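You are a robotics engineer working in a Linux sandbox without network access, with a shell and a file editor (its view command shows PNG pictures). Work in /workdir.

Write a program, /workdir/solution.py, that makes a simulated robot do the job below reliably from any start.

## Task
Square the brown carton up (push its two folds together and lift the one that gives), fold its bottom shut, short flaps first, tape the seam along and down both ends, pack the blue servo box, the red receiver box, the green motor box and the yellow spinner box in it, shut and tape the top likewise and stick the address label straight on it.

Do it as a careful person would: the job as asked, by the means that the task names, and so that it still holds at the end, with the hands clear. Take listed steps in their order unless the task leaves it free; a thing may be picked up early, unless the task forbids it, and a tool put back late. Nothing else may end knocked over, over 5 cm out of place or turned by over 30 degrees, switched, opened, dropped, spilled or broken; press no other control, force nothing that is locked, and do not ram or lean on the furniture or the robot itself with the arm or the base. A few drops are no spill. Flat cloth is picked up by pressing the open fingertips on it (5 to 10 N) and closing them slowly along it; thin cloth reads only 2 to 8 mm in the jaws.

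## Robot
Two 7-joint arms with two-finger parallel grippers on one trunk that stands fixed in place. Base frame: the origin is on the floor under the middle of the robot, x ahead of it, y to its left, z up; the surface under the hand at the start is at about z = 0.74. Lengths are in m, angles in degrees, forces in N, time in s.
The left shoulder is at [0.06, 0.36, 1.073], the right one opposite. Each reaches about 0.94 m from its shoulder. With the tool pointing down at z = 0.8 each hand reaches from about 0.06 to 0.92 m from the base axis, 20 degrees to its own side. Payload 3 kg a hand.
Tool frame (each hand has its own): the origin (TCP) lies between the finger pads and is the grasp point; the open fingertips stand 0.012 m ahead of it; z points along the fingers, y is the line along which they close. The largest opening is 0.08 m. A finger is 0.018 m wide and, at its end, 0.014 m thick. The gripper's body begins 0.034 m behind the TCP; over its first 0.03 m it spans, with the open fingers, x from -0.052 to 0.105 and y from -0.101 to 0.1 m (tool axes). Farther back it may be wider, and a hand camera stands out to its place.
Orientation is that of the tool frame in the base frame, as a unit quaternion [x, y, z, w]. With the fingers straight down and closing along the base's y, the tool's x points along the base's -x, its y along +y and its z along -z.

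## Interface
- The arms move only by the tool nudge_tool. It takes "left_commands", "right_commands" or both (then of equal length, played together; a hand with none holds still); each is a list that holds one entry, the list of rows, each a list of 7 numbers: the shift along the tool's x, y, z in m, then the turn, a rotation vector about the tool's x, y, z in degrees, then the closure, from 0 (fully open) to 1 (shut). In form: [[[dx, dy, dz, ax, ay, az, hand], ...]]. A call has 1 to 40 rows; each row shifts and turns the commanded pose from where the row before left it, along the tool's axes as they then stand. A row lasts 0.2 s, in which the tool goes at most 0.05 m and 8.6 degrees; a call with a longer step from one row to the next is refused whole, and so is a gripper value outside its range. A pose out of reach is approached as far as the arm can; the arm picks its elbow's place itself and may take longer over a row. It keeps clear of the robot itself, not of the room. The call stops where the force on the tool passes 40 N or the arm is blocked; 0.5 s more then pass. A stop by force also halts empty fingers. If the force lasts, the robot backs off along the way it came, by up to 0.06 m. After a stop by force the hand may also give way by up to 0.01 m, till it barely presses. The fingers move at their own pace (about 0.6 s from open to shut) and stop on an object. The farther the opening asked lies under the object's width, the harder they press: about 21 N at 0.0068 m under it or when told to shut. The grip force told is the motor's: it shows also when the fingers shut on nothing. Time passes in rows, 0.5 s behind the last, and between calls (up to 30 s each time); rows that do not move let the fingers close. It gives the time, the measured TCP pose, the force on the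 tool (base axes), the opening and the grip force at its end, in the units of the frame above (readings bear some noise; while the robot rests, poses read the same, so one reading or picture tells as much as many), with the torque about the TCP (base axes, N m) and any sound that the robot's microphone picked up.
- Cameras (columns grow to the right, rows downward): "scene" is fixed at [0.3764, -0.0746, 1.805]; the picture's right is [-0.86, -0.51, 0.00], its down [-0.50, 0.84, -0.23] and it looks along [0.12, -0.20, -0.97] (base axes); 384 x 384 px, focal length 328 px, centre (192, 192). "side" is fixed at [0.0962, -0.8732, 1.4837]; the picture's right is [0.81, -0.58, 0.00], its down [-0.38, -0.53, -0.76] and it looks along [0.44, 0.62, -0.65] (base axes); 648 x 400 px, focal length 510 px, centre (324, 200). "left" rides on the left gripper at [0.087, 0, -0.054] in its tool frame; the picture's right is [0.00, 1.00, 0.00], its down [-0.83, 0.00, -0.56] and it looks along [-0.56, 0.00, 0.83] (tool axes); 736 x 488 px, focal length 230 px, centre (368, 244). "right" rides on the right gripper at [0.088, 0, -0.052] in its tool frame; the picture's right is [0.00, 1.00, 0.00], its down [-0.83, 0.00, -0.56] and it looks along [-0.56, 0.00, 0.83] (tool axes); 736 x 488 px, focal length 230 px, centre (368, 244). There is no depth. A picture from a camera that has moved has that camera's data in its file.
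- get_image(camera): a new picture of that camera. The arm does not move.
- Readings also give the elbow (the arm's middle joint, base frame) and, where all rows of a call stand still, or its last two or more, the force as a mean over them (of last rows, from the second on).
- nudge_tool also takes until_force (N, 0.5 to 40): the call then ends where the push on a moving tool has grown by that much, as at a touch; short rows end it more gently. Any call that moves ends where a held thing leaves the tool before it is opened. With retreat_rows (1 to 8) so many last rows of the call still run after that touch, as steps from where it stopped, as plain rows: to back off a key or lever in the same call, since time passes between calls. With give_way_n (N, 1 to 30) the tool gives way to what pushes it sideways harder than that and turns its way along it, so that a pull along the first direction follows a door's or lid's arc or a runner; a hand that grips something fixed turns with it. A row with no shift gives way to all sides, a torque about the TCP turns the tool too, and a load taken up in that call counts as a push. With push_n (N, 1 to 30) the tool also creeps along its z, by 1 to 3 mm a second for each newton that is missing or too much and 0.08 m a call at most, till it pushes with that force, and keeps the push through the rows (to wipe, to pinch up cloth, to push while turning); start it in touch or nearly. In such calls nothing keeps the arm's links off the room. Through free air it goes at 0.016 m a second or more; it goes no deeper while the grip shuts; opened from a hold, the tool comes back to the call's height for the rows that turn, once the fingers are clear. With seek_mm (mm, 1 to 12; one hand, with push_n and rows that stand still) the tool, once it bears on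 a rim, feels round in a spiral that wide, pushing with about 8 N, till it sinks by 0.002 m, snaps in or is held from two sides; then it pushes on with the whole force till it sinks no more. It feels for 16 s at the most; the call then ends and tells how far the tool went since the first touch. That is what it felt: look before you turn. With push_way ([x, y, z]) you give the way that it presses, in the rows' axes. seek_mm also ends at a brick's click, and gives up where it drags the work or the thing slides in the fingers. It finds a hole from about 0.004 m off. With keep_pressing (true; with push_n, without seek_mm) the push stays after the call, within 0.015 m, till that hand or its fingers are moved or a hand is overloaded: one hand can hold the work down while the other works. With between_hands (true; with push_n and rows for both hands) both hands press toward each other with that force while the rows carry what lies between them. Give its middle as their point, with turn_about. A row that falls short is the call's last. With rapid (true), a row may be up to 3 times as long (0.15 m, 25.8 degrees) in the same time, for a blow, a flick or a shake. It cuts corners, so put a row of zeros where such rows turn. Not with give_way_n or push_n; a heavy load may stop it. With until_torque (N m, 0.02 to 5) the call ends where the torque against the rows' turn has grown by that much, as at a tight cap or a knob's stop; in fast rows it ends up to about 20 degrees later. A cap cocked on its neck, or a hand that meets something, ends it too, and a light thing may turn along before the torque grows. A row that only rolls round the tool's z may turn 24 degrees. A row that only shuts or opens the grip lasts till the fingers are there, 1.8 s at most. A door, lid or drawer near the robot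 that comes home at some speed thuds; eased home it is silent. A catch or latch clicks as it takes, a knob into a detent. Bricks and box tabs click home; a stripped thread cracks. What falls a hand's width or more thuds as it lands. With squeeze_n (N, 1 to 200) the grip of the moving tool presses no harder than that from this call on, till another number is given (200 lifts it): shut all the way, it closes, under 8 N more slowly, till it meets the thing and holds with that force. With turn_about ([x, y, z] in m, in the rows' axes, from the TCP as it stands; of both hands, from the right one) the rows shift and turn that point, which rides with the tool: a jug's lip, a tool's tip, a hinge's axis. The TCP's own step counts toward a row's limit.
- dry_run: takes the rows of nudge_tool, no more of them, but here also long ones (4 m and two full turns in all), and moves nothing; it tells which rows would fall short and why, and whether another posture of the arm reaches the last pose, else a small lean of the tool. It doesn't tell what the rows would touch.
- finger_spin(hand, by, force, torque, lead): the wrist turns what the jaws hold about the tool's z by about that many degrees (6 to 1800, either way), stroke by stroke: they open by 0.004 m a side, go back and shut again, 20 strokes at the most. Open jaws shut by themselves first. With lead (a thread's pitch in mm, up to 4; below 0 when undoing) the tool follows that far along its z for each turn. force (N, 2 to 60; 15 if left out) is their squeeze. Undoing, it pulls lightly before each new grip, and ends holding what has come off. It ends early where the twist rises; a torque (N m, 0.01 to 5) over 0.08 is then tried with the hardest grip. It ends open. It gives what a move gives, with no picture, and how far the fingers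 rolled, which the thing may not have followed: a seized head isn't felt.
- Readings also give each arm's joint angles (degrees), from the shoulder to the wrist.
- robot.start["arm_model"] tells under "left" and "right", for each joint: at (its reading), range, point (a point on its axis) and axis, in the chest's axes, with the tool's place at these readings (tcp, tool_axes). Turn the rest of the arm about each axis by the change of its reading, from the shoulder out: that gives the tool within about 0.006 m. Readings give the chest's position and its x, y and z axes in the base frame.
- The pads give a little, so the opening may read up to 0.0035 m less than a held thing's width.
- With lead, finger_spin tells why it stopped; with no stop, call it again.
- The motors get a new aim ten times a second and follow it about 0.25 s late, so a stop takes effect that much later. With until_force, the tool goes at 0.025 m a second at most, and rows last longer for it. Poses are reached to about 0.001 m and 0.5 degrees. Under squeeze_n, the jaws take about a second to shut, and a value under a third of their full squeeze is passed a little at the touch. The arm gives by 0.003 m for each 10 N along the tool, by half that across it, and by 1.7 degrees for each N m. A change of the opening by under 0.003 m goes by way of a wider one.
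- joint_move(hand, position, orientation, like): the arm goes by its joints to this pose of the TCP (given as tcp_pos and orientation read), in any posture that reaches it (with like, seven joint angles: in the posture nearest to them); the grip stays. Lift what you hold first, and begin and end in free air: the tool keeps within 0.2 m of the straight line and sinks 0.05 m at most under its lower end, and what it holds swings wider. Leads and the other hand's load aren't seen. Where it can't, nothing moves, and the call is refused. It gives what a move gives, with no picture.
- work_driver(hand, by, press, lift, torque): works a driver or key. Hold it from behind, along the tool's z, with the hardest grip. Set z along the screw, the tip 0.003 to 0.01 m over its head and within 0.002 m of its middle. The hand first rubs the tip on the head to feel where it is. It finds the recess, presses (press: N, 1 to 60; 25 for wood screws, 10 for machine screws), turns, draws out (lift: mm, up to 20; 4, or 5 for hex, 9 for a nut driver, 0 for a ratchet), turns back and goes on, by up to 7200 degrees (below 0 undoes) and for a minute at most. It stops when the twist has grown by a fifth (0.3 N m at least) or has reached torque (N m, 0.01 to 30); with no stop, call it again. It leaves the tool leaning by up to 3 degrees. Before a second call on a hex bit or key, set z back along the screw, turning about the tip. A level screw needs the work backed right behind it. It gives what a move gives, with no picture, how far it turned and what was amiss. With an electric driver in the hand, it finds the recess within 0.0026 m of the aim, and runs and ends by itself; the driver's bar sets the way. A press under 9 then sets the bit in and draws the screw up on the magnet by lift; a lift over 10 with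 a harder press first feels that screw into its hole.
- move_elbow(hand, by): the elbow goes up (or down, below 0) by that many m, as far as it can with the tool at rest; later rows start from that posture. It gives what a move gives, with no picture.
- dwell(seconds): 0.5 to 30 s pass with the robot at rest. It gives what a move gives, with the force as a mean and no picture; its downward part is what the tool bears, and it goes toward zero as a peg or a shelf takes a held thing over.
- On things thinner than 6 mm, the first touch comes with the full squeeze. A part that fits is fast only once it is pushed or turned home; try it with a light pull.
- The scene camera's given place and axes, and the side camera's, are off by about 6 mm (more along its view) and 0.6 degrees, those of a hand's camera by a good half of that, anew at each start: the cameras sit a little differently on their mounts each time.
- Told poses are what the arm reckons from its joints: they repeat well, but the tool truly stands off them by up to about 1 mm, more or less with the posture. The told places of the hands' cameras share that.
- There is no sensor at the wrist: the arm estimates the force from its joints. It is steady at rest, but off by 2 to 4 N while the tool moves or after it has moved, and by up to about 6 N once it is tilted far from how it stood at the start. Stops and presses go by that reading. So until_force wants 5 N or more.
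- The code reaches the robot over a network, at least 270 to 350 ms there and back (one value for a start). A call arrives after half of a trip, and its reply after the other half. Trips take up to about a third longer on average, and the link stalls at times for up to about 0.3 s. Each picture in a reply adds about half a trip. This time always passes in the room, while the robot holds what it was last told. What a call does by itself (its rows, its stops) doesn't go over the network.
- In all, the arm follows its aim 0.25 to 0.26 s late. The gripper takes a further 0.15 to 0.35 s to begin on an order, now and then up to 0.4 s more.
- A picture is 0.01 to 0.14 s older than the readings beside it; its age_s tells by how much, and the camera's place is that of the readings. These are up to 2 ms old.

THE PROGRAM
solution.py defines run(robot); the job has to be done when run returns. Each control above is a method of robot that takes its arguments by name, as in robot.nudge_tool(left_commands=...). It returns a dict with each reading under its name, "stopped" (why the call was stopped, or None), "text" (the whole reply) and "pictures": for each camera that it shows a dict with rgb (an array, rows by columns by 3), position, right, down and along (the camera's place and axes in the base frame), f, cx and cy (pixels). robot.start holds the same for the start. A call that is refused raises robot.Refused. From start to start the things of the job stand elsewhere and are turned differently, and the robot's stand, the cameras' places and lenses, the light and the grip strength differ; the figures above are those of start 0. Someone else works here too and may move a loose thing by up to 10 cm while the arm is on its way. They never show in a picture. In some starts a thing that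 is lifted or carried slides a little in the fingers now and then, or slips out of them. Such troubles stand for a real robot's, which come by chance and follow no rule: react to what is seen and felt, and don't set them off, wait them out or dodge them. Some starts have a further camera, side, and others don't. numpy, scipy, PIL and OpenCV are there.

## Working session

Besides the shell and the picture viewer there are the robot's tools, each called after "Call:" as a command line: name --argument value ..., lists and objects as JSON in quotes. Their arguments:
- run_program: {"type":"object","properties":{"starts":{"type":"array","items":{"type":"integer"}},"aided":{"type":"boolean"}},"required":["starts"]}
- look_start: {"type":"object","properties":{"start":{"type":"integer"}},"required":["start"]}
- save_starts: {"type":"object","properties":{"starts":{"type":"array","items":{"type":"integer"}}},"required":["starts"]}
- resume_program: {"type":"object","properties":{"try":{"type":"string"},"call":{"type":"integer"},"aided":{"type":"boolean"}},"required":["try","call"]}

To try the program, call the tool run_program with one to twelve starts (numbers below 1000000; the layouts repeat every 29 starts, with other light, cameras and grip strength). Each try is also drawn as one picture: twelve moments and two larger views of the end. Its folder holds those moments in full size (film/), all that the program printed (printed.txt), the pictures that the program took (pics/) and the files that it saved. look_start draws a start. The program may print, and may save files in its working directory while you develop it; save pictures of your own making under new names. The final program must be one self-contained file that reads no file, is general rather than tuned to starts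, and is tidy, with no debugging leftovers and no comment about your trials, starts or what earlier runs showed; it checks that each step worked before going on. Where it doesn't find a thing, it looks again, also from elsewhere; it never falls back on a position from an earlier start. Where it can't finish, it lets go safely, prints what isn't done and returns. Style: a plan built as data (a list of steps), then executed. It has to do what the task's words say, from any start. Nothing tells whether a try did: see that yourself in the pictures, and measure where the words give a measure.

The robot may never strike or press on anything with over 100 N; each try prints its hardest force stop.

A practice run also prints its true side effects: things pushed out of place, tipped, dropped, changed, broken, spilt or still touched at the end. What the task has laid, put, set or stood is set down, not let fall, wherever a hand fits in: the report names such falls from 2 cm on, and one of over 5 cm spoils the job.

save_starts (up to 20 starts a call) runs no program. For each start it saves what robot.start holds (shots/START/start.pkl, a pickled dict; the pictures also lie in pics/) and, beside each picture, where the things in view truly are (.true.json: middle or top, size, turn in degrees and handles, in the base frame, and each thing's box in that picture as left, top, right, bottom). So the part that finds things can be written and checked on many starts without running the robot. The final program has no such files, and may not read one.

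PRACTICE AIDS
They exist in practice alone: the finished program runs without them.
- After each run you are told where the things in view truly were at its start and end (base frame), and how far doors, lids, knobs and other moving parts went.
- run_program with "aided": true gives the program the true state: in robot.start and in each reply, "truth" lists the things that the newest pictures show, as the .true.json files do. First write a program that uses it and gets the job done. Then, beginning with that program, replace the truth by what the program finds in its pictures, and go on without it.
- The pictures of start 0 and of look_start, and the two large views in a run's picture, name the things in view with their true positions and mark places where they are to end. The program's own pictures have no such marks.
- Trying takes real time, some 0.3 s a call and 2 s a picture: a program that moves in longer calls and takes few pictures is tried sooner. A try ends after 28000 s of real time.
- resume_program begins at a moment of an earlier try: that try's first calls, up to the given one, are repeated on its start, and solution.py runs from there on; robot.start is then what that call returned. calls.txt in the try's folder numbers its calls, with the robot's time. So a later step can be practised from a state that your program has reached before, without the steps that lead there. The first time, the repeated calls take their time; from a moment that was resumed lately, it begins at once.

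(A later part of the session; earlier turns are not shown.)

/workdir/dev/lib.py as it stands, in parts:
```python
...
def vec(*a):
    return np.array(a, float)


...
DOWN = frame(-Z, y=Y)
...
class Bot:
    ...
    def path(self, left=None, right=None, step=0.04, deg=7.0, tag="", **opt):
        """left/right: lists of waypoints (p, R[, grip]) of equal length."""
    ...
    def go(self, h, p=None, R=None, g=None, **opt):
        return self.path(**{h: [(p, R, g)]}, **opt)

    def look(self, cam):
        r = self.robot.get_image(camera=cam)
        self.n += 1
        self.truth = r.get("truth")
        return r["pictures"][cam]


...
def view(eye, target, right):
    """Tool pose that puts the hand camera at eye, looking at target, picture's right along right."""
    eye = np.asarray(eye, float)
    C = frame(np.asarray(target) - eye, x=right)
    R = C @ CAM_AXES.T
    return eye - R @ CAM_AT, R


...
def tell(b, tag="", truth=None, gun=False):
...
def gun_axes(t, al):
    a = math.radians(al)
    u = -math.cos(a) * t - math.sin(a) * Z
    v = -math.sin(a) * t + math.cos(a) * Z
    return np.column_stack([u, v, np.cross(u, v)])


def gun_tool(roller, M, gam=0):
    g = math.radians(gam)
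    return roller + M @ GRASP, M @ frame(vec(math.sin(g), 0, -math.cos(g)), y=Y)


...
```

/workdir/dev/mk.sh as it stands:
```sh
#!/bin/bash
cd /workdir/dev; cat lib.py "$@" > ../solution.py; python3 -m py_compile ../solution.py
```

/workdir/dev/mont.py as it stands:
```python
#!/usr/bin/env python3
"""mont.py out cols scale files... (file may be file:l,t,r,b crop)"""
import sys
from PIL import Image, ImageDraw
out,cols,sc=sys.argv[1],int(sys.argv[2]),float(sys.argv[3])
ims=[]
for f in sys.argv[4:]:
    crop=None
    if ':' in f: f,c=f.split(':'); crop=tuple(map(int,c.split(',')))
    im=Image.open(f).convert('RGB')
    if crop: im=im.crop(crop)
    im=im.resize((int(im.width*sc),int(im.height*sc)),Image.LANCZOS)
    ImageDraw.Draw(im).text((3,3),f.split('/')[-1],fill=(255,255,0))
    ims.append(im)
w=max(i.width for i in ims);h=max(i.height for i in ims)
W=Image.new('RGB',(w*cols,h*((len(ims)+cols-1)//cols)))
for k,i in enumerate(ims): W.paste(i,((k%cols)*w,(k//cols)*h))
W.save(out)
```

Call:
resume_program --try "011_start10" --call 12 --aided true

```text
start 10: the program ran to its end; ended at 73 s after 26 calls; force stops 0; side effects: parcel left is still touched; parcel gun is still touched; picture: runs/012_start10/film.png
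truly, at the start (base frame, m): brown carton middle [0.538, -0.269, 0.742], turned -90.0 degrees; blue servo box middle [0.733, -0.023, 0.754], turned -156.0 degrees; brown carton inside top [0.494, -0.269, 0.818], turned -90.0 degrees; red receiver box middle [0.469, -0.076, 0.752], turned -161.0 degrees; green motor box middle [0.393, -0.022, 0.76], turned -1.0 degrees; yellow spinner box middle [0.595, -0.012, 0.758], turned 171.0 degrees; address label middle [0.743, -0.144, 0.815], turned -90.0 degrees; brown carton back bottom flap middle [0.449, -0.419, 0.751], turned to 0.0 degrees (shut 90.0, open 0.0); brown carton back wall middle [0.538, -0.419, 0.751], turned to 178.0 degrees (shut 90.0, open 0.0); brown carton back top flap middle [0.627, -0.419, 0.751], turned to 0.0 degrees (shut 90.0, open 0.0); grey sock middle [0.705, 0.126, 0.771], its own corners (two of the hem, then the upper outer ends) [[0.659, 0.146, 0.743], [0.695, 0.106, 0.754], [0.713, 0.134, 0.741], [0.73, 0.181, 0.742]], the middle of its top edge [0.713, 0.139, 0.83], 22% lying open; red tape gun middle [0.582, -0.66, 0.769], turned 10.0 degrees; grey sock middle [0.561, 0.13, 0.769], its own corners (two of the hem, then the upper outer ends) [[0.535, 0.095, 0.745], [0.59, 0.147, 0.749], [0.548, 0.166, 0.75], [0.593, 0.171, 0.75]], the middle of its top edge [0.559, 0.091, 0.775], 21% lying open; brown carton front bottom flap middle [0.449, -0.269, 0.742], turned to 0.0 degrees (shut 90.0, open 0.0); brown carton left bottom flap middle [0.453, -0.239, 0.748], turned to 0.0 degrees (shut 90.0, open 0.0); brown carton left wall middle [0.538, -0.239, 0.748], turned to 2.0 degrees (shut 90.0, open 0.0)
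truly, at the end (base frame, m): brown carton middle [0.539, -0.27, 0.742], turned -90.0 degrees; blue servo box middle [0.733, -0.023, 0.754], turned -156.0 degrees; brown carton inside top [0.495, -0.27, 0.818], turned -90.0 degrees; red receiver box middle [0.469, -0.076, 0.752], turned -161.0 degrees; green motor box middle [0.393, -0.022, 0.76], turned -1.0 degrees; yellow spinner box middle [0.595, -0.012, 0.758], turned 171.0 degrees; address label middle [0.743, -0.144, 0.815], turned -90.0 degrees; brown carton left wall middle [0.54, -0.24, 0.748], turned to 2.0 degrees (shut 90.0, open 0.0); red tape gun middle [0.593, -0.399, 0.921], turned 180.0 degrees; brown carton left top flap middle [0.624, -0.241, 0.748], turned to 0.0 degrees (shut 90.0, open 0.0); brown carton left bottom flap middle [0.455, -0.24, 0.748], turned to 0.0 degrees (shut 90.0, open 0.0); brown carton front top flap middle [0.628, -0.271, 0.742], turned to 0.1 degrees (shut 90.0, open 0.0); brown carton front bottom flap middle [0.451, -0.27, 0.742], turned to 0.0 degrees (shut 90.0, open 0.0); brown carton back wall middle [0.539, -0.42, 0.751], turned to 178.0 degrees (shut 90.0, open 0.0); brown carton back top flap middle [0.627, -0.421, 0.751], turned to 0.5 degrees (shut 90.0, open 0.0); brown carton back bottom flap middle [0.45, -0.42, 0.751], turned to 0.0 degrees (shut 90.0, open 0.0)
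truly, parts that move: brown carton back bottom flap turns from 90 (shut) to 0 (open) degrees: 0 at the start, 0 to 0 on the way, 0 at the end; brown carton back wall turns from 90 (shut) to 0 (open) degrees: 178 at the start, 178 to 178 on the way, 178 at the end; brown carton back top flap turns from 90 (shut) to 0 (open) degrees: 0 at the start, 0 to 0.6 on the way, 0.5 at the end; brown carton front bottom flap turns from 90 (shut) to 0 (open) degrees: 0 at the start, 0 to 0 on the way, 0 at the end; brown carton left bottom flap turns from 90 (shut) to 0 (open) degrees: 0 at the start, 0 to 0 on the way, 0 at the end; brown carton left wall turns from 90 (shut) to 0 (open) degrees: 2 at the start, 2 to 2 on the way, 2 at the end; brown carton left top flap turns from 90 (shut) to 0 (open) degrees: 0 at the start, 0 to 0 on the way, 0 at the end; brown carton front top flap turns from 90 (shut) to 0 (open) degrees: 0 at the start, 0 to 0.1 on the way, 0.1 at the end
[1] t32 |L 540,-220,776 e0,-0,1 F-4,-2,1 w0.0
[2] t34 |L 541,-221,764 e1,-1,9 F-4,-2,2 w0.0 STOP stopped in row 7 (left hand): the force on the tool changed by as much as was asked; the commanded pose now li
[4](0,0.004,70) t37 |R 607,-396,955 e0,1,-1 F2,0,-0 w21.9
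[5](0,0.0,70) t38 |R 607,-395,952 e0,1,0 F1,1,2 w21.9
[6](0,-0.002,70) t39 |R 607,-395,952 e0,1,2 F1,0,7 w21.9
[7](0,-0.004,70) t40 |R 607,-396,951 e0,1,4 F0,-0,11 w21.9
[8](0,-0.006,70) t41 |R 608,-395,951 e1,1,5 F-0,-0,14 w21.9
[9](0.01,-0.005,70) t43 |R 598,-396,951 e1,1,4 F3,1,8 w21.9
[10](0.04,-0.005,70) t45 |R 568,-396,951 e1,0,4 F3,0,11 w21.9
[11](0.08,-0.005,70) t47 |R 529,-395,951 e2,1,4 F3,1,12 w21.9
[12] dwell t49 |R 529,-396,951 e2,0,4 F2,1,11 w21.9
    torque [[-0.21, -0.28, 0.41]] grip [34.0]
   T : C[0.538, -0.269, 0.742] y-90 t0 Bb=0 Bt=0 Bw=178 Fb=0 Ft=0 Lb=0 Lt=0 Lw=2 G[0.562, -0.399, 0.914] y1.0 t90 
[14](0.08,0.01,70) t51 |R 527,-395,961 e-0,1,-1 F0,0,-2 w21.9
[15](0.12,0.03,70) t54 |R 487,-395,981 e0,1,-0 F1,0,-1 w21.9
[17](0.12,0.03,90) t56 |R 554,-395,982 e1,1,0 F1,1,-1 w21.9
[19](0.12,0.03,110) t59 |R 615,-395,958 e0,1,-1 F-0,0,-1 w21.9
[21](0.12,0.03,130) t62 |R 666,-396,916 e0,1,-1 F-1,0,-2 w21.9
[23](0.12,0.03,150) t65 |R 702,-396,868 e3,0,9 F6,-0,20 w21.9
[25](0.16,0.06,120) t72 |R 603,-396,970 e1,0,0 F2,1,-2 w21.9
   T : C[0.539, -0.27, 0.742] y-90 t0 Bb=0 Bt=0 Bw=178 Fb=0 Ft=0 Lb=0 Lt=0 Lw=2 G[0.593, -0.399, 0.921] y180.0 t90
```

```bash
cd /workdir/runs/012_start10/; ls pics/*.png; ../../dev/mont.py /tmp/m.png 3 1.3 $(ls pics/0*_left.png | grep -v 000_ | sort | tail -8 | sed 's/$/:170,110,570,400/')
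```

```text
pics/020_left.png
pics/032_left.png
pics/036_left.png
pics/039_left.png
pics/041_left.png
pics/044_left.png
pics/046_left.png
pics/049_left.png
```

View /tmp/m.png

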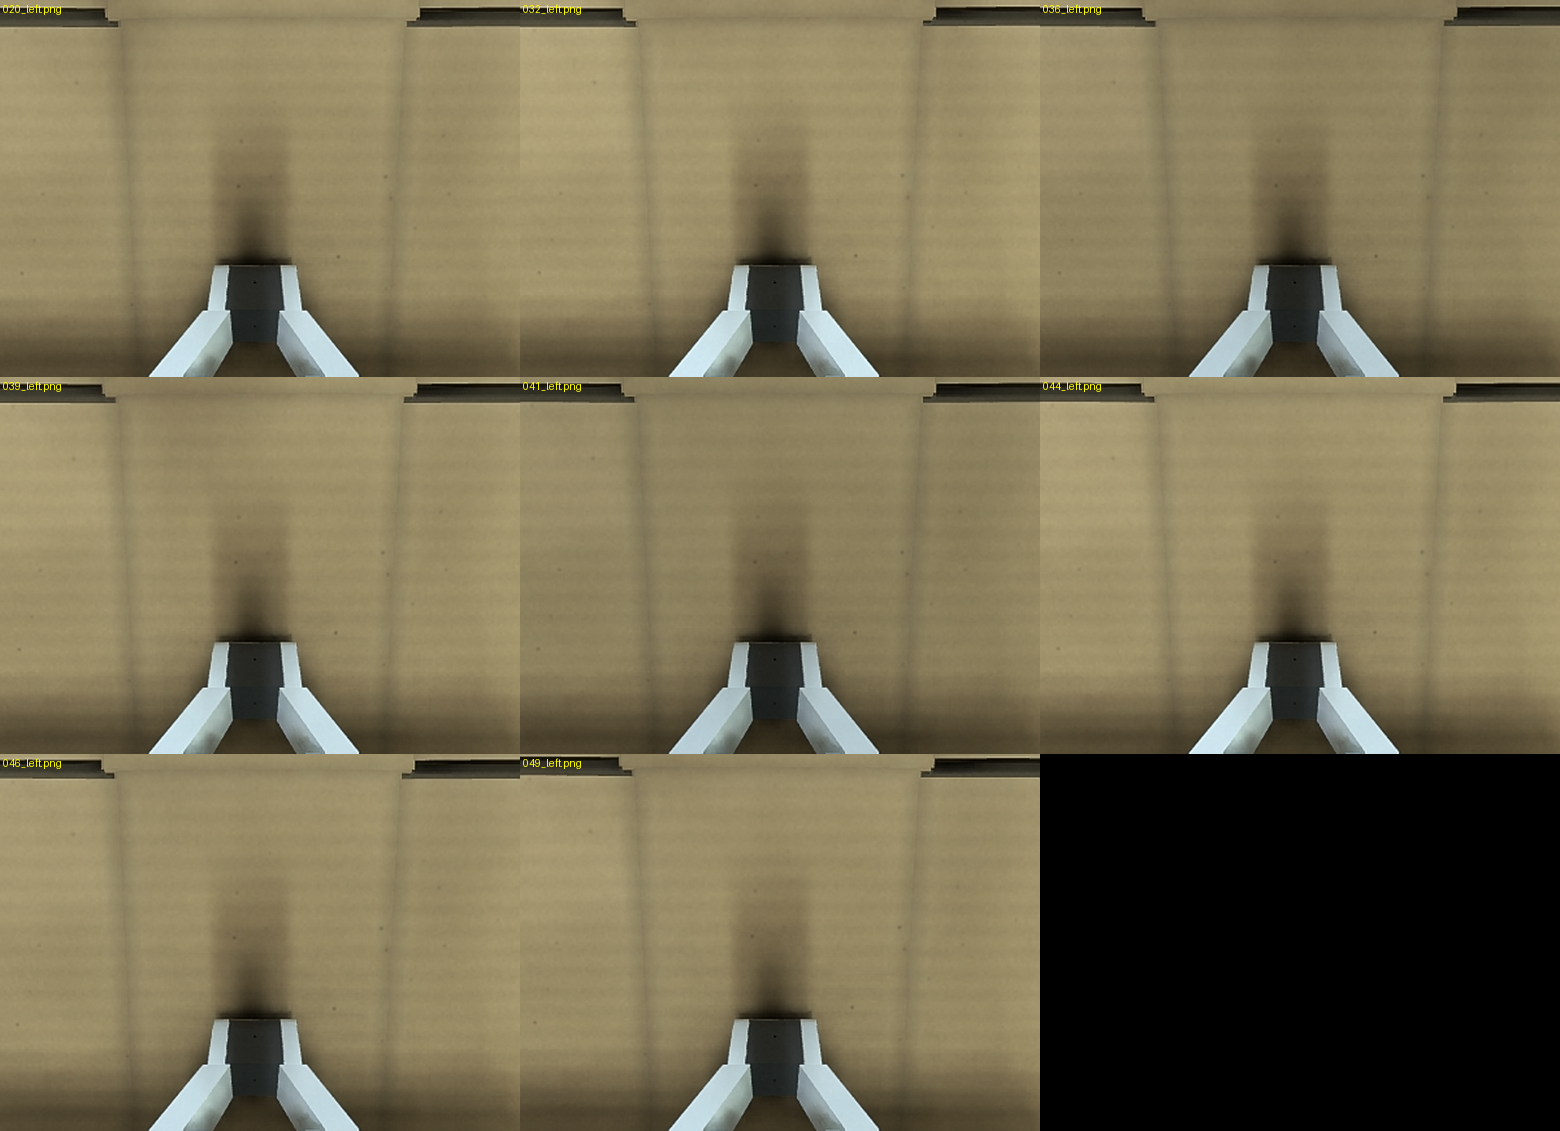

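```bash
cd /workdir/runs/012_start10/; ../../dev/mont.py /tmp/m.png 3 1.2 $(ls pics/0*_left.png | grep -v 000_ | sort | tail -8 | sed -n '2p;3p;4p;6p;7p;8p'| sed 's/$/:170,0,570,120/');  ../../dev/mont.py /tmp/m2.png 3 1 film/06*.png film/08*.png film/11*.png; python3 -c "
from PIL import Image
a=Image.open('/tmp/m.png');b=Image.open('/tmp/m2.png');W=Image.new('RGB',(max(a.width,b.width),a.height+b.height));W.paste(a,(0,0));W.paste(b,(0,a.height));W.save('/tmp/m.png');print(Image.open('film.png').size)"
```

```text
(1280, 1000)
```

View /tmp/m.png

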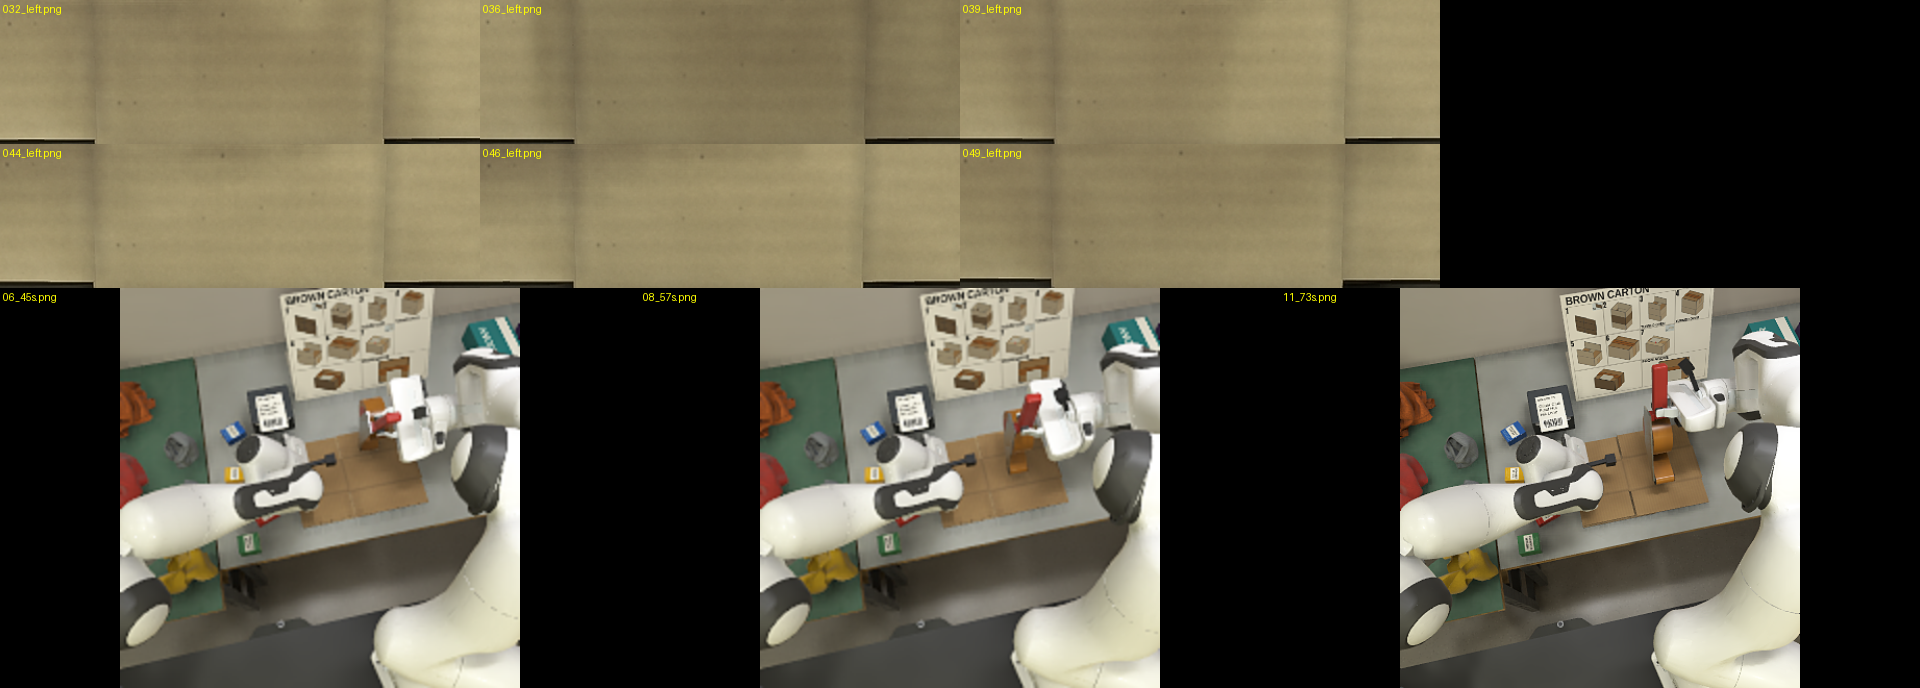

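```bash
cd /workdir/dev; cat > e5.py <<'E'

def run(robot):
    b = Bot(robot); t=-X
    R_=['right']
    r0=vec(0.64,-0.40,0.7525+0.012)
    def g(s,h,al,**k):
        b.path(right=[gun_tool(r0+t*s+Z*h,gun_axes(t,al))],tag=f'({s},{h},{al})',**k)
    b.path(left=[view([0.56,-0.19,0.86],[0.58,-0.40,0.83],-X)])
    b.look('left')
    g(0,-0.005,70,step=0.003); b.look('left')
    g(0.08,-0.005,70,step=0.005); b.look('left')
    g(0.08,0.02,70,step=0.003); b.look('left')
    g(0.12,0.05,70,step=0.005);  b.look('left')
    g(0.12,0.05,120,deg=3);  b.look('left')
E
./mk.sh e5.py
```

```text
(no output)
```

Call:
resume_program --try "011_start10" --call 12

```text
start 10: the program ran to its end; ended at 51 s after 12 calls; force stops 0; side effects: parcel gun is still touched; picture: runs/013_start10/film.png
truly, at the start (base frame, m): brown carton middle [0.538, -0.269, 0.742], turned -90.0 degrees; blue servo box middle [0.733, -0.023, 0.754], turned -156.0 degrees; brown carton inside top [0.494, -0.269, 0.818], turned -90.0 degrees; red receiver box middle [0.469, -0.076, 0.752], turned -161.0 degrees; green motor box middle [0.393, -0.022, 0.76], turned -1.0 degrees; yellow spinner box middle [0.595, -0.012, 0.758], turned 171.0 degrees; address label middle [0.743, -0.144, 0.815], turned -90.0 degrees; brown carton back bottom flap middle [0.449, -0.419, 0.751], turned to 0.0 degrees (shut 90.0, open 0.0); brown carton back wall middle [0.538, -0.419, 0.751], turned to 178.0 degrees (shut 90.0, open 0.0); brown carton back top flap middle [0.627, -0.419, 0.751], turned to 0.0 degrees (shut 90.0, open 0.0); grey sock middle [0.705, 0.126, 0.771], its own corners (two of the hem, then the upper outer ends) [[0.659, 0.146, 0.743], [0.695, 0.106, 0.754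], [0.713, 0.134, 0.741], [0.73, 0.181, 0.742]], the middle of its top edge [0.713, 0.139, 0.83], 22% lying open; red tape gun middle [0.582, -0.66, 0.769], turned 10.0 degrees; grey sock middle [0.561, 0.13, 0.769], its own corners (two of the hem, then the upper outer ends) [[0.535, 0.095, 0.745], [0.59, 0.147, 0.749], [0.548, 0.166, 0.75], [0.593, 0.171, 0.75]], the middle of its top edge [0.559, 0.091, 0.775], 21% lying open; brown carton front bottom flap middle [0.449, -0.269, 0.742], turned to 0.0 degrees (shut 90.0, open 0.0); brown carton left bottom flap middle [0.453, -0.239, 0.748], turned to 0.0 degrees (shut 90.0, open 0.0); brown carton left wall middle [0.538, -0.239, 0.748], turned to 2.0 degrees (shut 90.0, open 0.0)
truly, at the end (base frame, m): brown carton middle [0.581, -0.292, 0.742], turned -112.0 degrees; blue servo box middle [0.733, -0.023, 0.754], turned -156.0 degrees; brown carton inside top [0.54, -0.276, 0.818], turned -112.0 degrees; red receiver box middle [0.471, -0.076, 0.752], turned -159.0 degrees; green motor box middle [0.405, -0.001, 0.76], turned -6.0 degrees; yellow spinner box middle [0.595, -0.012, 0.758], turned 171.0 degrees; address label middle [0.743, -0.144, 0.815], turned -90.0 degrees; red tape gun middle [0.635, -0.399, 0.912], turned 179.0 degrees; brown carton left wall middle [0.592, -0.264, 0.748], turned to 2.0 degrees (shut 90.0, open 0.0); brown carton left bottom flap middle [0.513, -0.233, 0.748], turned to -0.0 degrees (shut 90.0, open 0.0); brown carton front bottom flap middle [0.498, -0.259, 0.742], turned to 0.2 degrees (shut 90.0, open 0.0); brown carton left top flap middle [0.671, -0.296, 0.748], turned to 0.0 degrees (shut 90.0, open 0.0); brown carton front top flap middle [0.663, -0.325, 0.742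], turned to 0.1 degrees (shut 90.0, open 0.0); brown carton back wall middle [0.525, -0.432, 0.751], turned to 178.0 degrees (shut 90.0, open 0.0); brown carton back bottom flap middle [0.443, -0.399, 0.751], turned to 0.0 degrees (shut 90.0, open 0.0); brown carton back top flap middle [0.608, -0.465, 0.751], turned to 0.4 degrees (shut 90.0, open 0.0)
truly, parts that move: brown carton back bottom flap turns from 90 (shut) to 0 (open) degrees: 0 at the start, 0 to 0 on the way, 0 at the end; brown carton back wall turns from 90 (shut) to 0 (open) degrees: 178 at the start, 178 to 178 on the way, 178 at the end; brown carton back top flap turns from 90 (shut) to 0 (open) degrees: 0 at the start, 0 to 0.6 on the way, 0.4 at the end; brown carton front bottom flap turns from 90 (shut) to 0 (open) degrees: 0 at the start, 0 to 0.2 on the way, 0.2 at the end; brown carton left bottom flap turns from 90 (shut) to 0 (open) degrees: 0 at the start, 0 to 0 on the way, -0 at the end; brown carton left wall turns from 90 (shut) to 0 (open) degrees: 2 at the start, 2 to 2 on the way, 2 at the end; brown carton left top flap turns from 90 (shut) to 0 (open) degrees: 0 at the start, 0 to 0 on the way, 0 at the end; brown carton front top flap turns from 90 (shut) to 0 (open) degrees: 0 at the start, 0 to 0.1 on the way, 0.1 at the end
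[1] t31 |L 551,-257,828 e-18,19,23 F-7,4,-6 w0.0 STOP stopped in row 21 (left hand): the arm was blocked (hand on something outside); the commanded pose is now the 
[3](0,-0.005,70) t34 |R 607,-396,952 e0,0,5 F-1,0,13 w21.9
[5](0.08,-0.005,70) t39 |R 529,-396,951 e2,-1,4 F4,0,12 w21.9
[7](0.08,0.02,70) t42 |R 527,-396,972 e0,0,0 F0,1,-3 w21.9
[9](0.12,0.05,70) t46 |R 488,-396,1002 e1,-0,1 F2,0,-3 w21.9
[11](0.12,0.05,120) t50 |R 643,-396,961 e1,-0,1 F-0,1,-2 w21.9
```

```bash
cd /workdir/runs/013_start10/; ../../dev/mont.py /tmp/m.png 3 1.2 $(ls pics/0*_left.png | grep -v 000_ | sort | tail -6 | sed 's/$/:150,60,590,400/')
```

```text
(no output)
```

View /tmp/m.png

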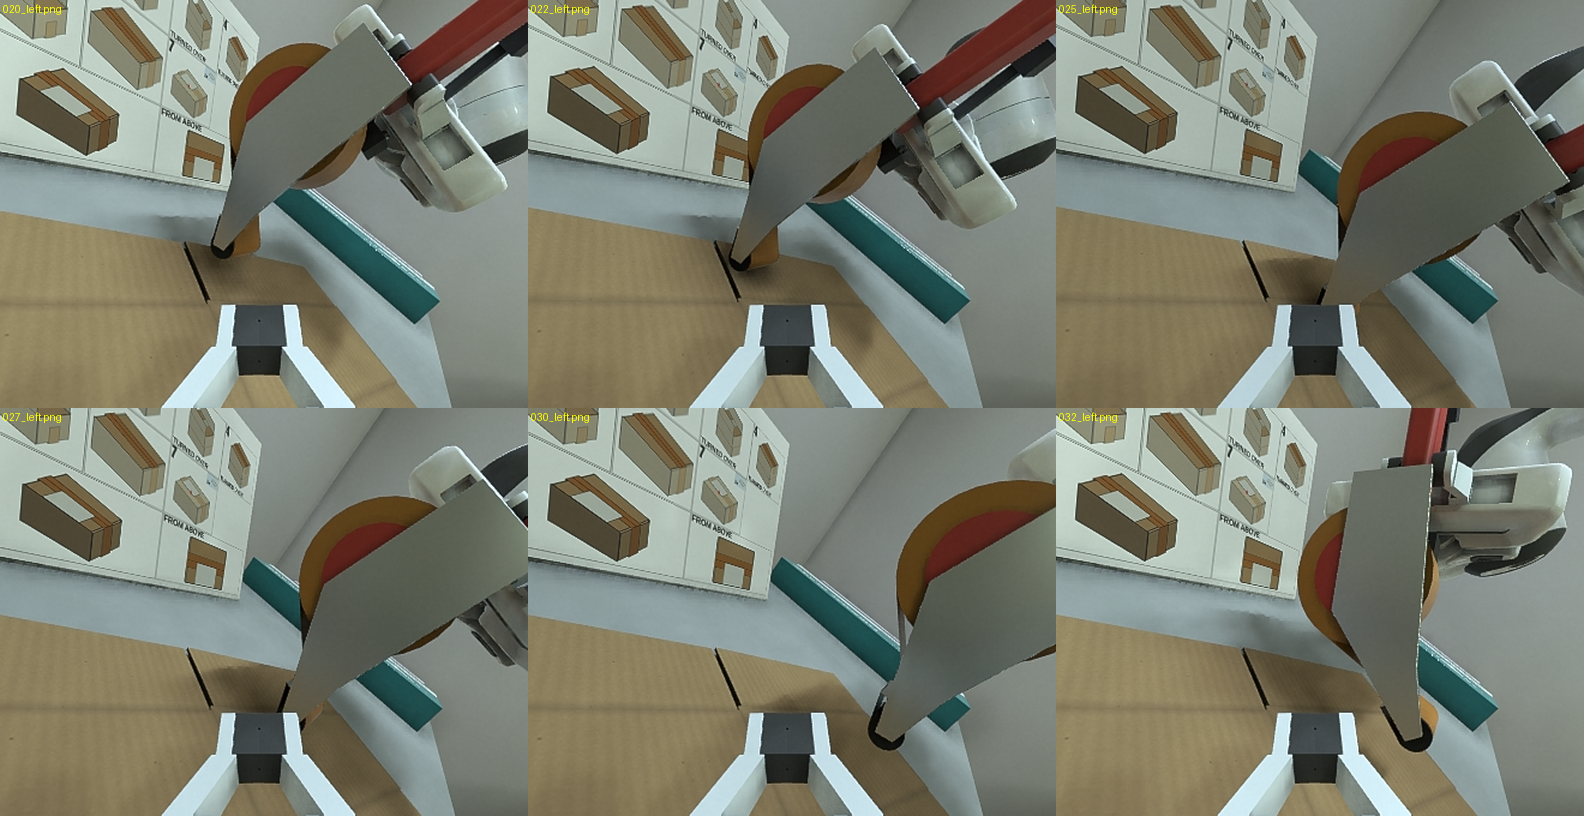

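```bash
cd /workdir/dev; cat > e5.py <<'E'

def run(robot):
    b = Bot(robot); t=-X
    b.path(left=[(vec(0.45,0.15,1.0),DOWN)])
    def g(r,al,**k):
        b.path(right=[gun_tool(r,gun_axes(t,al))],tag=f'({al})',**k)
    for y,z,al,d in [(-0.239,0.7495,70,0.005),(-0.48,0.7525,35,0.007),(-0.38,0.7525,122,0.009)]:
        r0=vec(0.58,y,z+0.012)
        g(r0+Z*0.03,al); g(r0-Z*d,al,step=0.004); b.last=robot.dwell(seconds=1.0)
        g(r0-Z*d+t*0.085,al,step=0.004); g(r0+Z*0.04+t*0.085,al,step=0.004)
        b.look('side')
    g(vec(0.6,-0.5,0.9),90); b.look('side')
E
./mk.sh e5.py
```

```text
(no output)
```

Call:
resume_program --try "011_start10" --call 12

```text
start 10: the program ran to its end; ended at 82 s after 21 calls; force stops 0; side effects: parcel gun is still touched; picture: runs/014_start10/film.png
truly, at the start (base frame, m): brown carton middle [0.538, -0.269, 0.742], turned -90.0 degrees; blue servo box middle [0.733, -0.023, 0.754], turned -156.0 degrees; brown carton inside top [0.494, -0.269, 0.818], turned -90.0 degrees; red receiver box middle [0.469, -0.076, 0.752], turned -161.0 degrees; green motor box middle [0.393, -0.022, 0.76], turned -1.0 degrees; yellow spinner box middle [0.595, -0.012, 0.758], turned 171.0 degrees; address label middle [0.743, -0.144, 0.815], turned -90.0 degrees; brown carton back bottom flap middle [0.449, -0.419, 0.751], turned to 0.0 degrees (shut 90.0, open 0.0); brown carton back wall middle [0.538, -0.419, 0.751], turned to 178.0 degrees (shut 90.0, open 0.0); brown carton back top flap middle [0.627, -0.419, 0.751], turned to 0.0 degrees (shut 90.0, open 0.0); grey sock middle [0.705, 0.126, 0.771], its own corners (two of the hem, then the upper outer ends) [[0.659, 0.146, 0.743], [0.695,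 0.106, 0.754], [0.713, 0.134, 0.741], [0.73, 0.181, 0.742]], the middle of its top edge [0.713, 0.139, 0.83], 22% lying open; red tape gun middle [0.582, -0.66, 0.769], turned 10.0 degrees; grey sock middle [0.561, 0.13, 0.769], its own corners (two of the hem, then the upper outer ends) [[0.535, 0.095, 0.745], [0.59, 0.147, 0.749], [0.548, 0.166, 0.75], [0.593, 0.171, 0.75]], the middle of its top edge [0.559, 0.091, 0.775], 21% lying open; brown carton front bottom flap middle [0.449, -0.269, 0.742], turned to 0.0 degrees (shut 90.0, open 0.0); brown carton left bottom flap middle [0.453, -0.239, 0.748], turned to 0.0 degrees (shut 90.0, open 0.0); brown carton left wall middle [0.538, -0.239, 0.748], turned to 2.0 degrees (shut 90.0, open 0.0)
truly, at the end (base frame, m): brown carton middle [0.538, -0.269, 0.742], turned -90.0 degrees; blue servo box middle [0.733, -0.023, 0.754], turned -156.0 degrees; brown carton inside top [0.493, -0.269, 0.818], turned -90.0 degrees; red receiver box middle [0.469, -0.076, 0.752], turned -161.0 degrees; green motor box middle [0.393, -0.022, 0.76], turned -1.0 degrees; yellow spinner box middle [0.595, -0.012, 0.758], turned 171.0 degrees; address label middle [0.743, -0.144, 0.815], turned -90.0 degrees; red tape gun middle [0.652, -0.504, 1.045], turned -92.0 degrees; yellow polishing cloth middle [0.383, 0.151, 0.763], its own corners [[0.462, 0.175, 0.743], [0.442, 0.101, 0.75], [0.401, 0.096, 0.741], [0.357, 0.234, 0.742]], 22% lying open; grey sock middle [0.561, 0.13, 0.769], its own corners (two of the hem, then the upper outer ends) [[0.535, 0.095, 0.745], [0.59, 0.147, 0.749], [0.548, 0.166, 0.75], [0.593, 0.171, 0.75]], the middle of its top edge [0.559, 0.091, 0.775], 21% lying open; red terry cloth middle [0.627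, 0.304, 0.76], its own corners [[0.617, 0.329, 0.743], [0.731, 0.328, 0.743], [0.74, 0.3, 0.743], [0.544, 0.37, 0.743]], 26% lying open; grey sock middle [0.705, 0.126, 0.771], its own corners (two of the hem, then the upper outer ends) [[0.659, 0.146, 0.743], [0.695, 0.106, 0.754], [0.713, 0.134, 0.741], [0.73, 0.181, 0.742]], the middle of its top edge [0.713, 0.139, 0.83], 22% lying open; brown carton back top flap middle [0.627, -0.419, 0.751], turned to 0.0 degrees (shut 90.0, open 0.0); brown carton back wall middle [0.538, -0.419, 0.751], turned to 178.0 degrees (shut 90.0, open 0.0); carton leaflet middle [0.907, -0.434, 0.873], turned -90.0 degrees; brown carton back bottom flap middle [0.449, -0.419, 0.751], turned to 0.0 degrees (shut 90.0, open 0.0)
truly, parts that move: brown carton back bottom flap turns from 90 (shut) to 0 (open) degrees: 0 at the start, 0 to 0 on the way, 0 at the end; brown carton back wall turns from 90 (shut) to 0 (open) degrees: 178 at the start, 178 to 178 on the way, 178 at the end; brown carton back top flap turns from 90 (shut) to 0 (open) degrees: 0 at the start, 0 to 0 on the way, 0 at the end; brown carton front bottom flap turns from 90 (shut) to 0 (open) degrees: 0 at the start, 0 to 0.1 on the way, 0.1 at the end; brown carton left bottom flap turns from 90 (shut) to 0 (open) degrees: 0 at the start, 0 to 0 on the way, 0 at the end; brown carton left wall turns from 90 (shut) to 0 (open) degrees: 2 at the start, 2 to 2 on the way, 2 at the end; brown carton left top flap turns from 90 (shut) to 0 (open) degrees: 0 at the start, 0 to 0 on the way, 0 at the end; brown carton front top flap turns from 90 (shut) to 0 (open) degrees: 0 at the start, 0 to 0.1 on the way, 0.1 at the end
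[1] t29 |L 450,150,999 e-0,0,-1 F0,-1,-1 w0.0
[2](70) t31 |R 547,-235,978 e0,0,-0 F2,0,-2 w21.9
[3](70) t33 |R 548,-233,949 e1,2,6 F-0,1,20 w21.9
[4](70) t41 |R 465,-234,948 e3,1,5 F4,0,13 w22.0
[5](70) t44 |R 464,-234,988 e2,1,-0 F1,0,-3 w21.9
[7](35) t47 |R 447,-475,929 e2,1,1 F0,1,-3 w21.9
[8](35) t50 |R 447,-475,894 e2,1,2 F1,1,3 w21.9
[9](35) t58 |R 362,-475,895 e1,1,3 F1,1,4 w21.9
[10](35) t62 |R 362,-475,940 e2,1,1 F1,0,-3 w21.9
[12](122) t66 |R 708,-375,936 e1,1,0 F-0,0,-2 w21.9
[13](122) t68 |R 710,-376,899 e3,-0,2 F2,-0,7 w21.9
[14](122) t75 |R 624,-376,898 e2,-0,2 F2,0,5 w22.0
[15](122) t79 |R 624,-376,946 e2,-0,1 F2,1,-4 w21.9
[17](90) t81 |R 635,-495,1088 e2,1,1 F-0,1,-1 w21.9
```

```bash
cd /workdir/runs/014_start10/; ../../dev/mont.py /tmp/m.png 4 1.6 $(ls pics/0*_side.png | grep -v 000_ | sort | tail -4 | sed 's/$/:130,60,380,300/')
```

```text
(no output)
```

View /tmp/m.png

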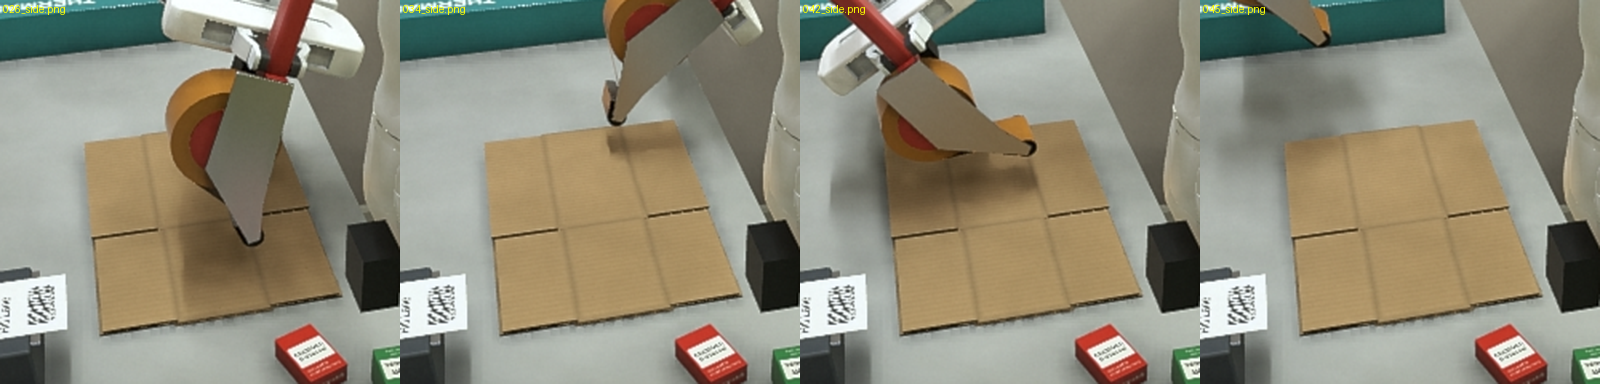

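```bash
cd /workdir/dev; cat > e3.py <<'E'

def run(robot):
    b = Bot(robot); tell(b)
    p,R=b.cmd['right']
    for k in range(2):
        b.last=robot.dwell(seconds=30); tell(b)
    b.go('right',p+vec(0,-0.02,0.004),step=0.002); tell(b)
    b.go('right',p+vec(0,-0.1,0.02),step=0.003); tell(b)
    b.last=robot.dwell(seconds=5); tell(b)
E
./mk.sh e3.py
```

```text
(no output)
```

Call:
resume_program --try "009_start10" --call 16 --aided true

```text
start 10: the program ran to its end; ended at 105 s after 5 calls; force stops 0; side effects: none; picture: runs/015_start10/film.png
truly, at the start (base frame, m): brown carton middle [0.538, -0.269, 0.742], turned -90.0 degrees; blue servo box middle [0.733, -0.023, 0.754], turned -156.0 degrees; brown carton inside top [0.494, -0.269, 0.818], turned -90.0 degrees; red receiver box middle [0.469, -0.076, 0.752], turned -161.0 degrees; green motor box middle [0.393, -0.022, 0.76], turned -1.0 degrees; yellow spinner box middle [0.595, -0.012, 0.758], turned 171.0 degrees; address label middle [0.743, -0.144, 0.815], turned -90.0 degrees; brown carton back bottom flap middle [0.449, -0.419, 0.751], turned to 0.0 degrees (shut 90.0, open 0.0); brown carton back wall middle [0.538, -0.419, 0.751], turned to 178.0 degrees (shut 90.0, open 0.0); brown carton back top flap middle [0.627, -0.419, 0.751], turned to 0.0 degrees (shut 90.0, open 0.0); grey sock middle [0.705, 0.126, 0.771], its own corners (two of the hem, then the upper outer ends) [[0.659, 0.146, 0.743], [0.695, 0.106, 0.754], [0.713, 0.134, 0.741], [0.73, 0.181, 0.742]], the middle of its top edge [0.713, 0.139, 0.83], 22% lying open; red tape gun middle [0.582, -0.66, 0.769], turned 10.0 degrees; grey sock middle [0.561, 0.13, 0.769], its own corners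 (two of the hem, then the upper outer ends) [[0.535, 0.095, 0.745], [0.59, 0.147, 0.749], [0.548, 0.166, 0.75], [0.593, 0.171, 0.75]], the middle of its top edge [0.559, 0.091, 0.775], 21% lying open; brown carton front bottom flap middle [0.449, -0.269, 0.742], turned to 0.0 degrees (shut 90.0, open 0.0); brown carton left bottom flap middle [0.453, -0.239, 0.748], turned to 0.0 degrees (shut 90.0, open 0.0); brown carton left wall middle [0.538, -0.239, 0.748], turned to 2.0 degrees (shut 90.0, open 0.0)
truly, at the end (base frame, m): brown carton middle [0.539, -0.28, 0.742], turned -90.0 degrees; blue servo box middle [0.733, -0.023, 0.754], turned -156.0 degrees; red receiver box middle [0.469, -0.076, 0.752], turned -161.0 degrees; green motor box middle [0.393, -0.022, 0.76], turned -1.0 degrees; yellow spinner box middle [0.595, -0.012, 0.758], turned 171.0 degrees; address label middle [0.743, -0.144, 0.815], turned -90.0 degrees; brown carton left wall middle [0.539, -0.219, 0.805], turned to 53.1 degrees (shut 90.0, open 0.0); brown carton left bottom flap middle [0.454, -0.219, 0.805], turned to -0.0 degrees (shut 90.0, open 0.0); brown carton left top flap middle [0.624, -0.219, 0.805], turned to -0.0 degrees (shut 90.0, open 0.0); brown carton back wall middle [0.539, -0.37, 0.866], turned to 126.9 degrees (shut 90.0, open 0.0); brown carton right wall middle [0.539, -0.432, 0.803], turned to 53.1 degrees (shut 90.0, open 0.0); brown carton back bottom flap middle [0.45, -0.37, 0.866], turned to 0.0 degrees (shut 90.0, open 0.0); brown carton back top flap middle [0.627, -0.37, 0.866], turned to 0.0 degrees (shut 90.0, open 0.0); brown carton front bottom flap middle [0.45, -0.28, 0.742], turned to 0.0 degrees (shut 90.0, open 0.0); brown carton front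 top flap middle [0.627, -0.28, 0.742], turned to 0.0 degrees (shut 90.0, open 0.0); brown carton right bottom flap middle [0.454, -0.432, 0.802], turned to -0.0 degrees (shut 90.0, open 0.0)
truly, parts that move: brown carton back bottom flap turns from 90 (shut) to 0 (open) degrees: 0 at the start, 0 to 0 on the way, 0 at the end; brown carton back wall turns from 90 (shut) to 0 (open) degrees: 178 at the start, 74.5 to 178 on the way, 126.9 at the end; brown carton back top flap turns from 90 (shut) to 0 (open) degrees: 0 at the start, 0 to 0 on the way, 0 at the end; brown carton front bottom flap turns from 90 (shut) to 0 (open) degrees: 0 at the start, 0 to 0 on the way, 0 at the end; brown carton left bottom flap turns from 90 (shut) to 0 (open) degrees: 0 at the start, 0 to 0 on the way, -0 at the end; brown carton left wall turns from 90 (shut) to 0 (open) degrees: 2 at the start, 2 to 105.5 on the way, 53.1 at the end; brown carton right wall turns from 90 (shut) to 0 (open) degrees: 105.5 at the start, 53.1 to 105.5 on the way, 53.1 at the end; brown carton left top flap turns from 90 (shut) to 0 (open) degrees: 0 at the start, 0 to 0 on the way, -0 at the end
   T : C[0.539, -0.305, 0.746] y-90 t0 Bb=0 Bt=0 Bw=74 Ft=0 Lb=0 Lt=0 Lw=106 Rb=-0 Rt=-0 Rw=106 
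   T : C[0.539, -0.303, 0.742] y-90 t0 Bb=0 Bt=0 Bw=76 Ft=0 Lb=0 Lt=0 Lw=104 Rb=-0 Rt=-0 Rw=104 
   T : C[0.539, -0.304, 0.742] y-90 t0 Bb=0 Bt=0 Bw=76 Ft=0 Lb=-0 Lt=-0 Lw=104 Rb=-0 Rt=-0 Rw=104 
[1] t93 |R 538,-400,909 e-0,-0,1 F-1,2,-1 w0.0
   T : C[0.539, -0.285, 0.742] y-90 t0 Bb=0 Bt=0 Bw=92 Fb=0 Lb=-0 Lt=-0 Lw=88 Rb=-0 Rt=-0 Rw=88 
[2] t99 |R 538,-479,926 e-0,0,1 F-0,1,1 w0.0
   T : C[0.539, -0.28, 0.742] y-90 t0 Bb=0 Bt=0 Bw=127 Fb=0 Ft=0 Lb=-0 Lt=-0 Lw=53 Rb=-0 Rw=53 
   T : C[0.539, -0.28, 0.742] y-90 t0 Bb=0 Bt=0 Bw=127 Fb=0 Ft=0 Lb=-0 Lt=-0 Lw=53 Rb=-0 Rw=53
```

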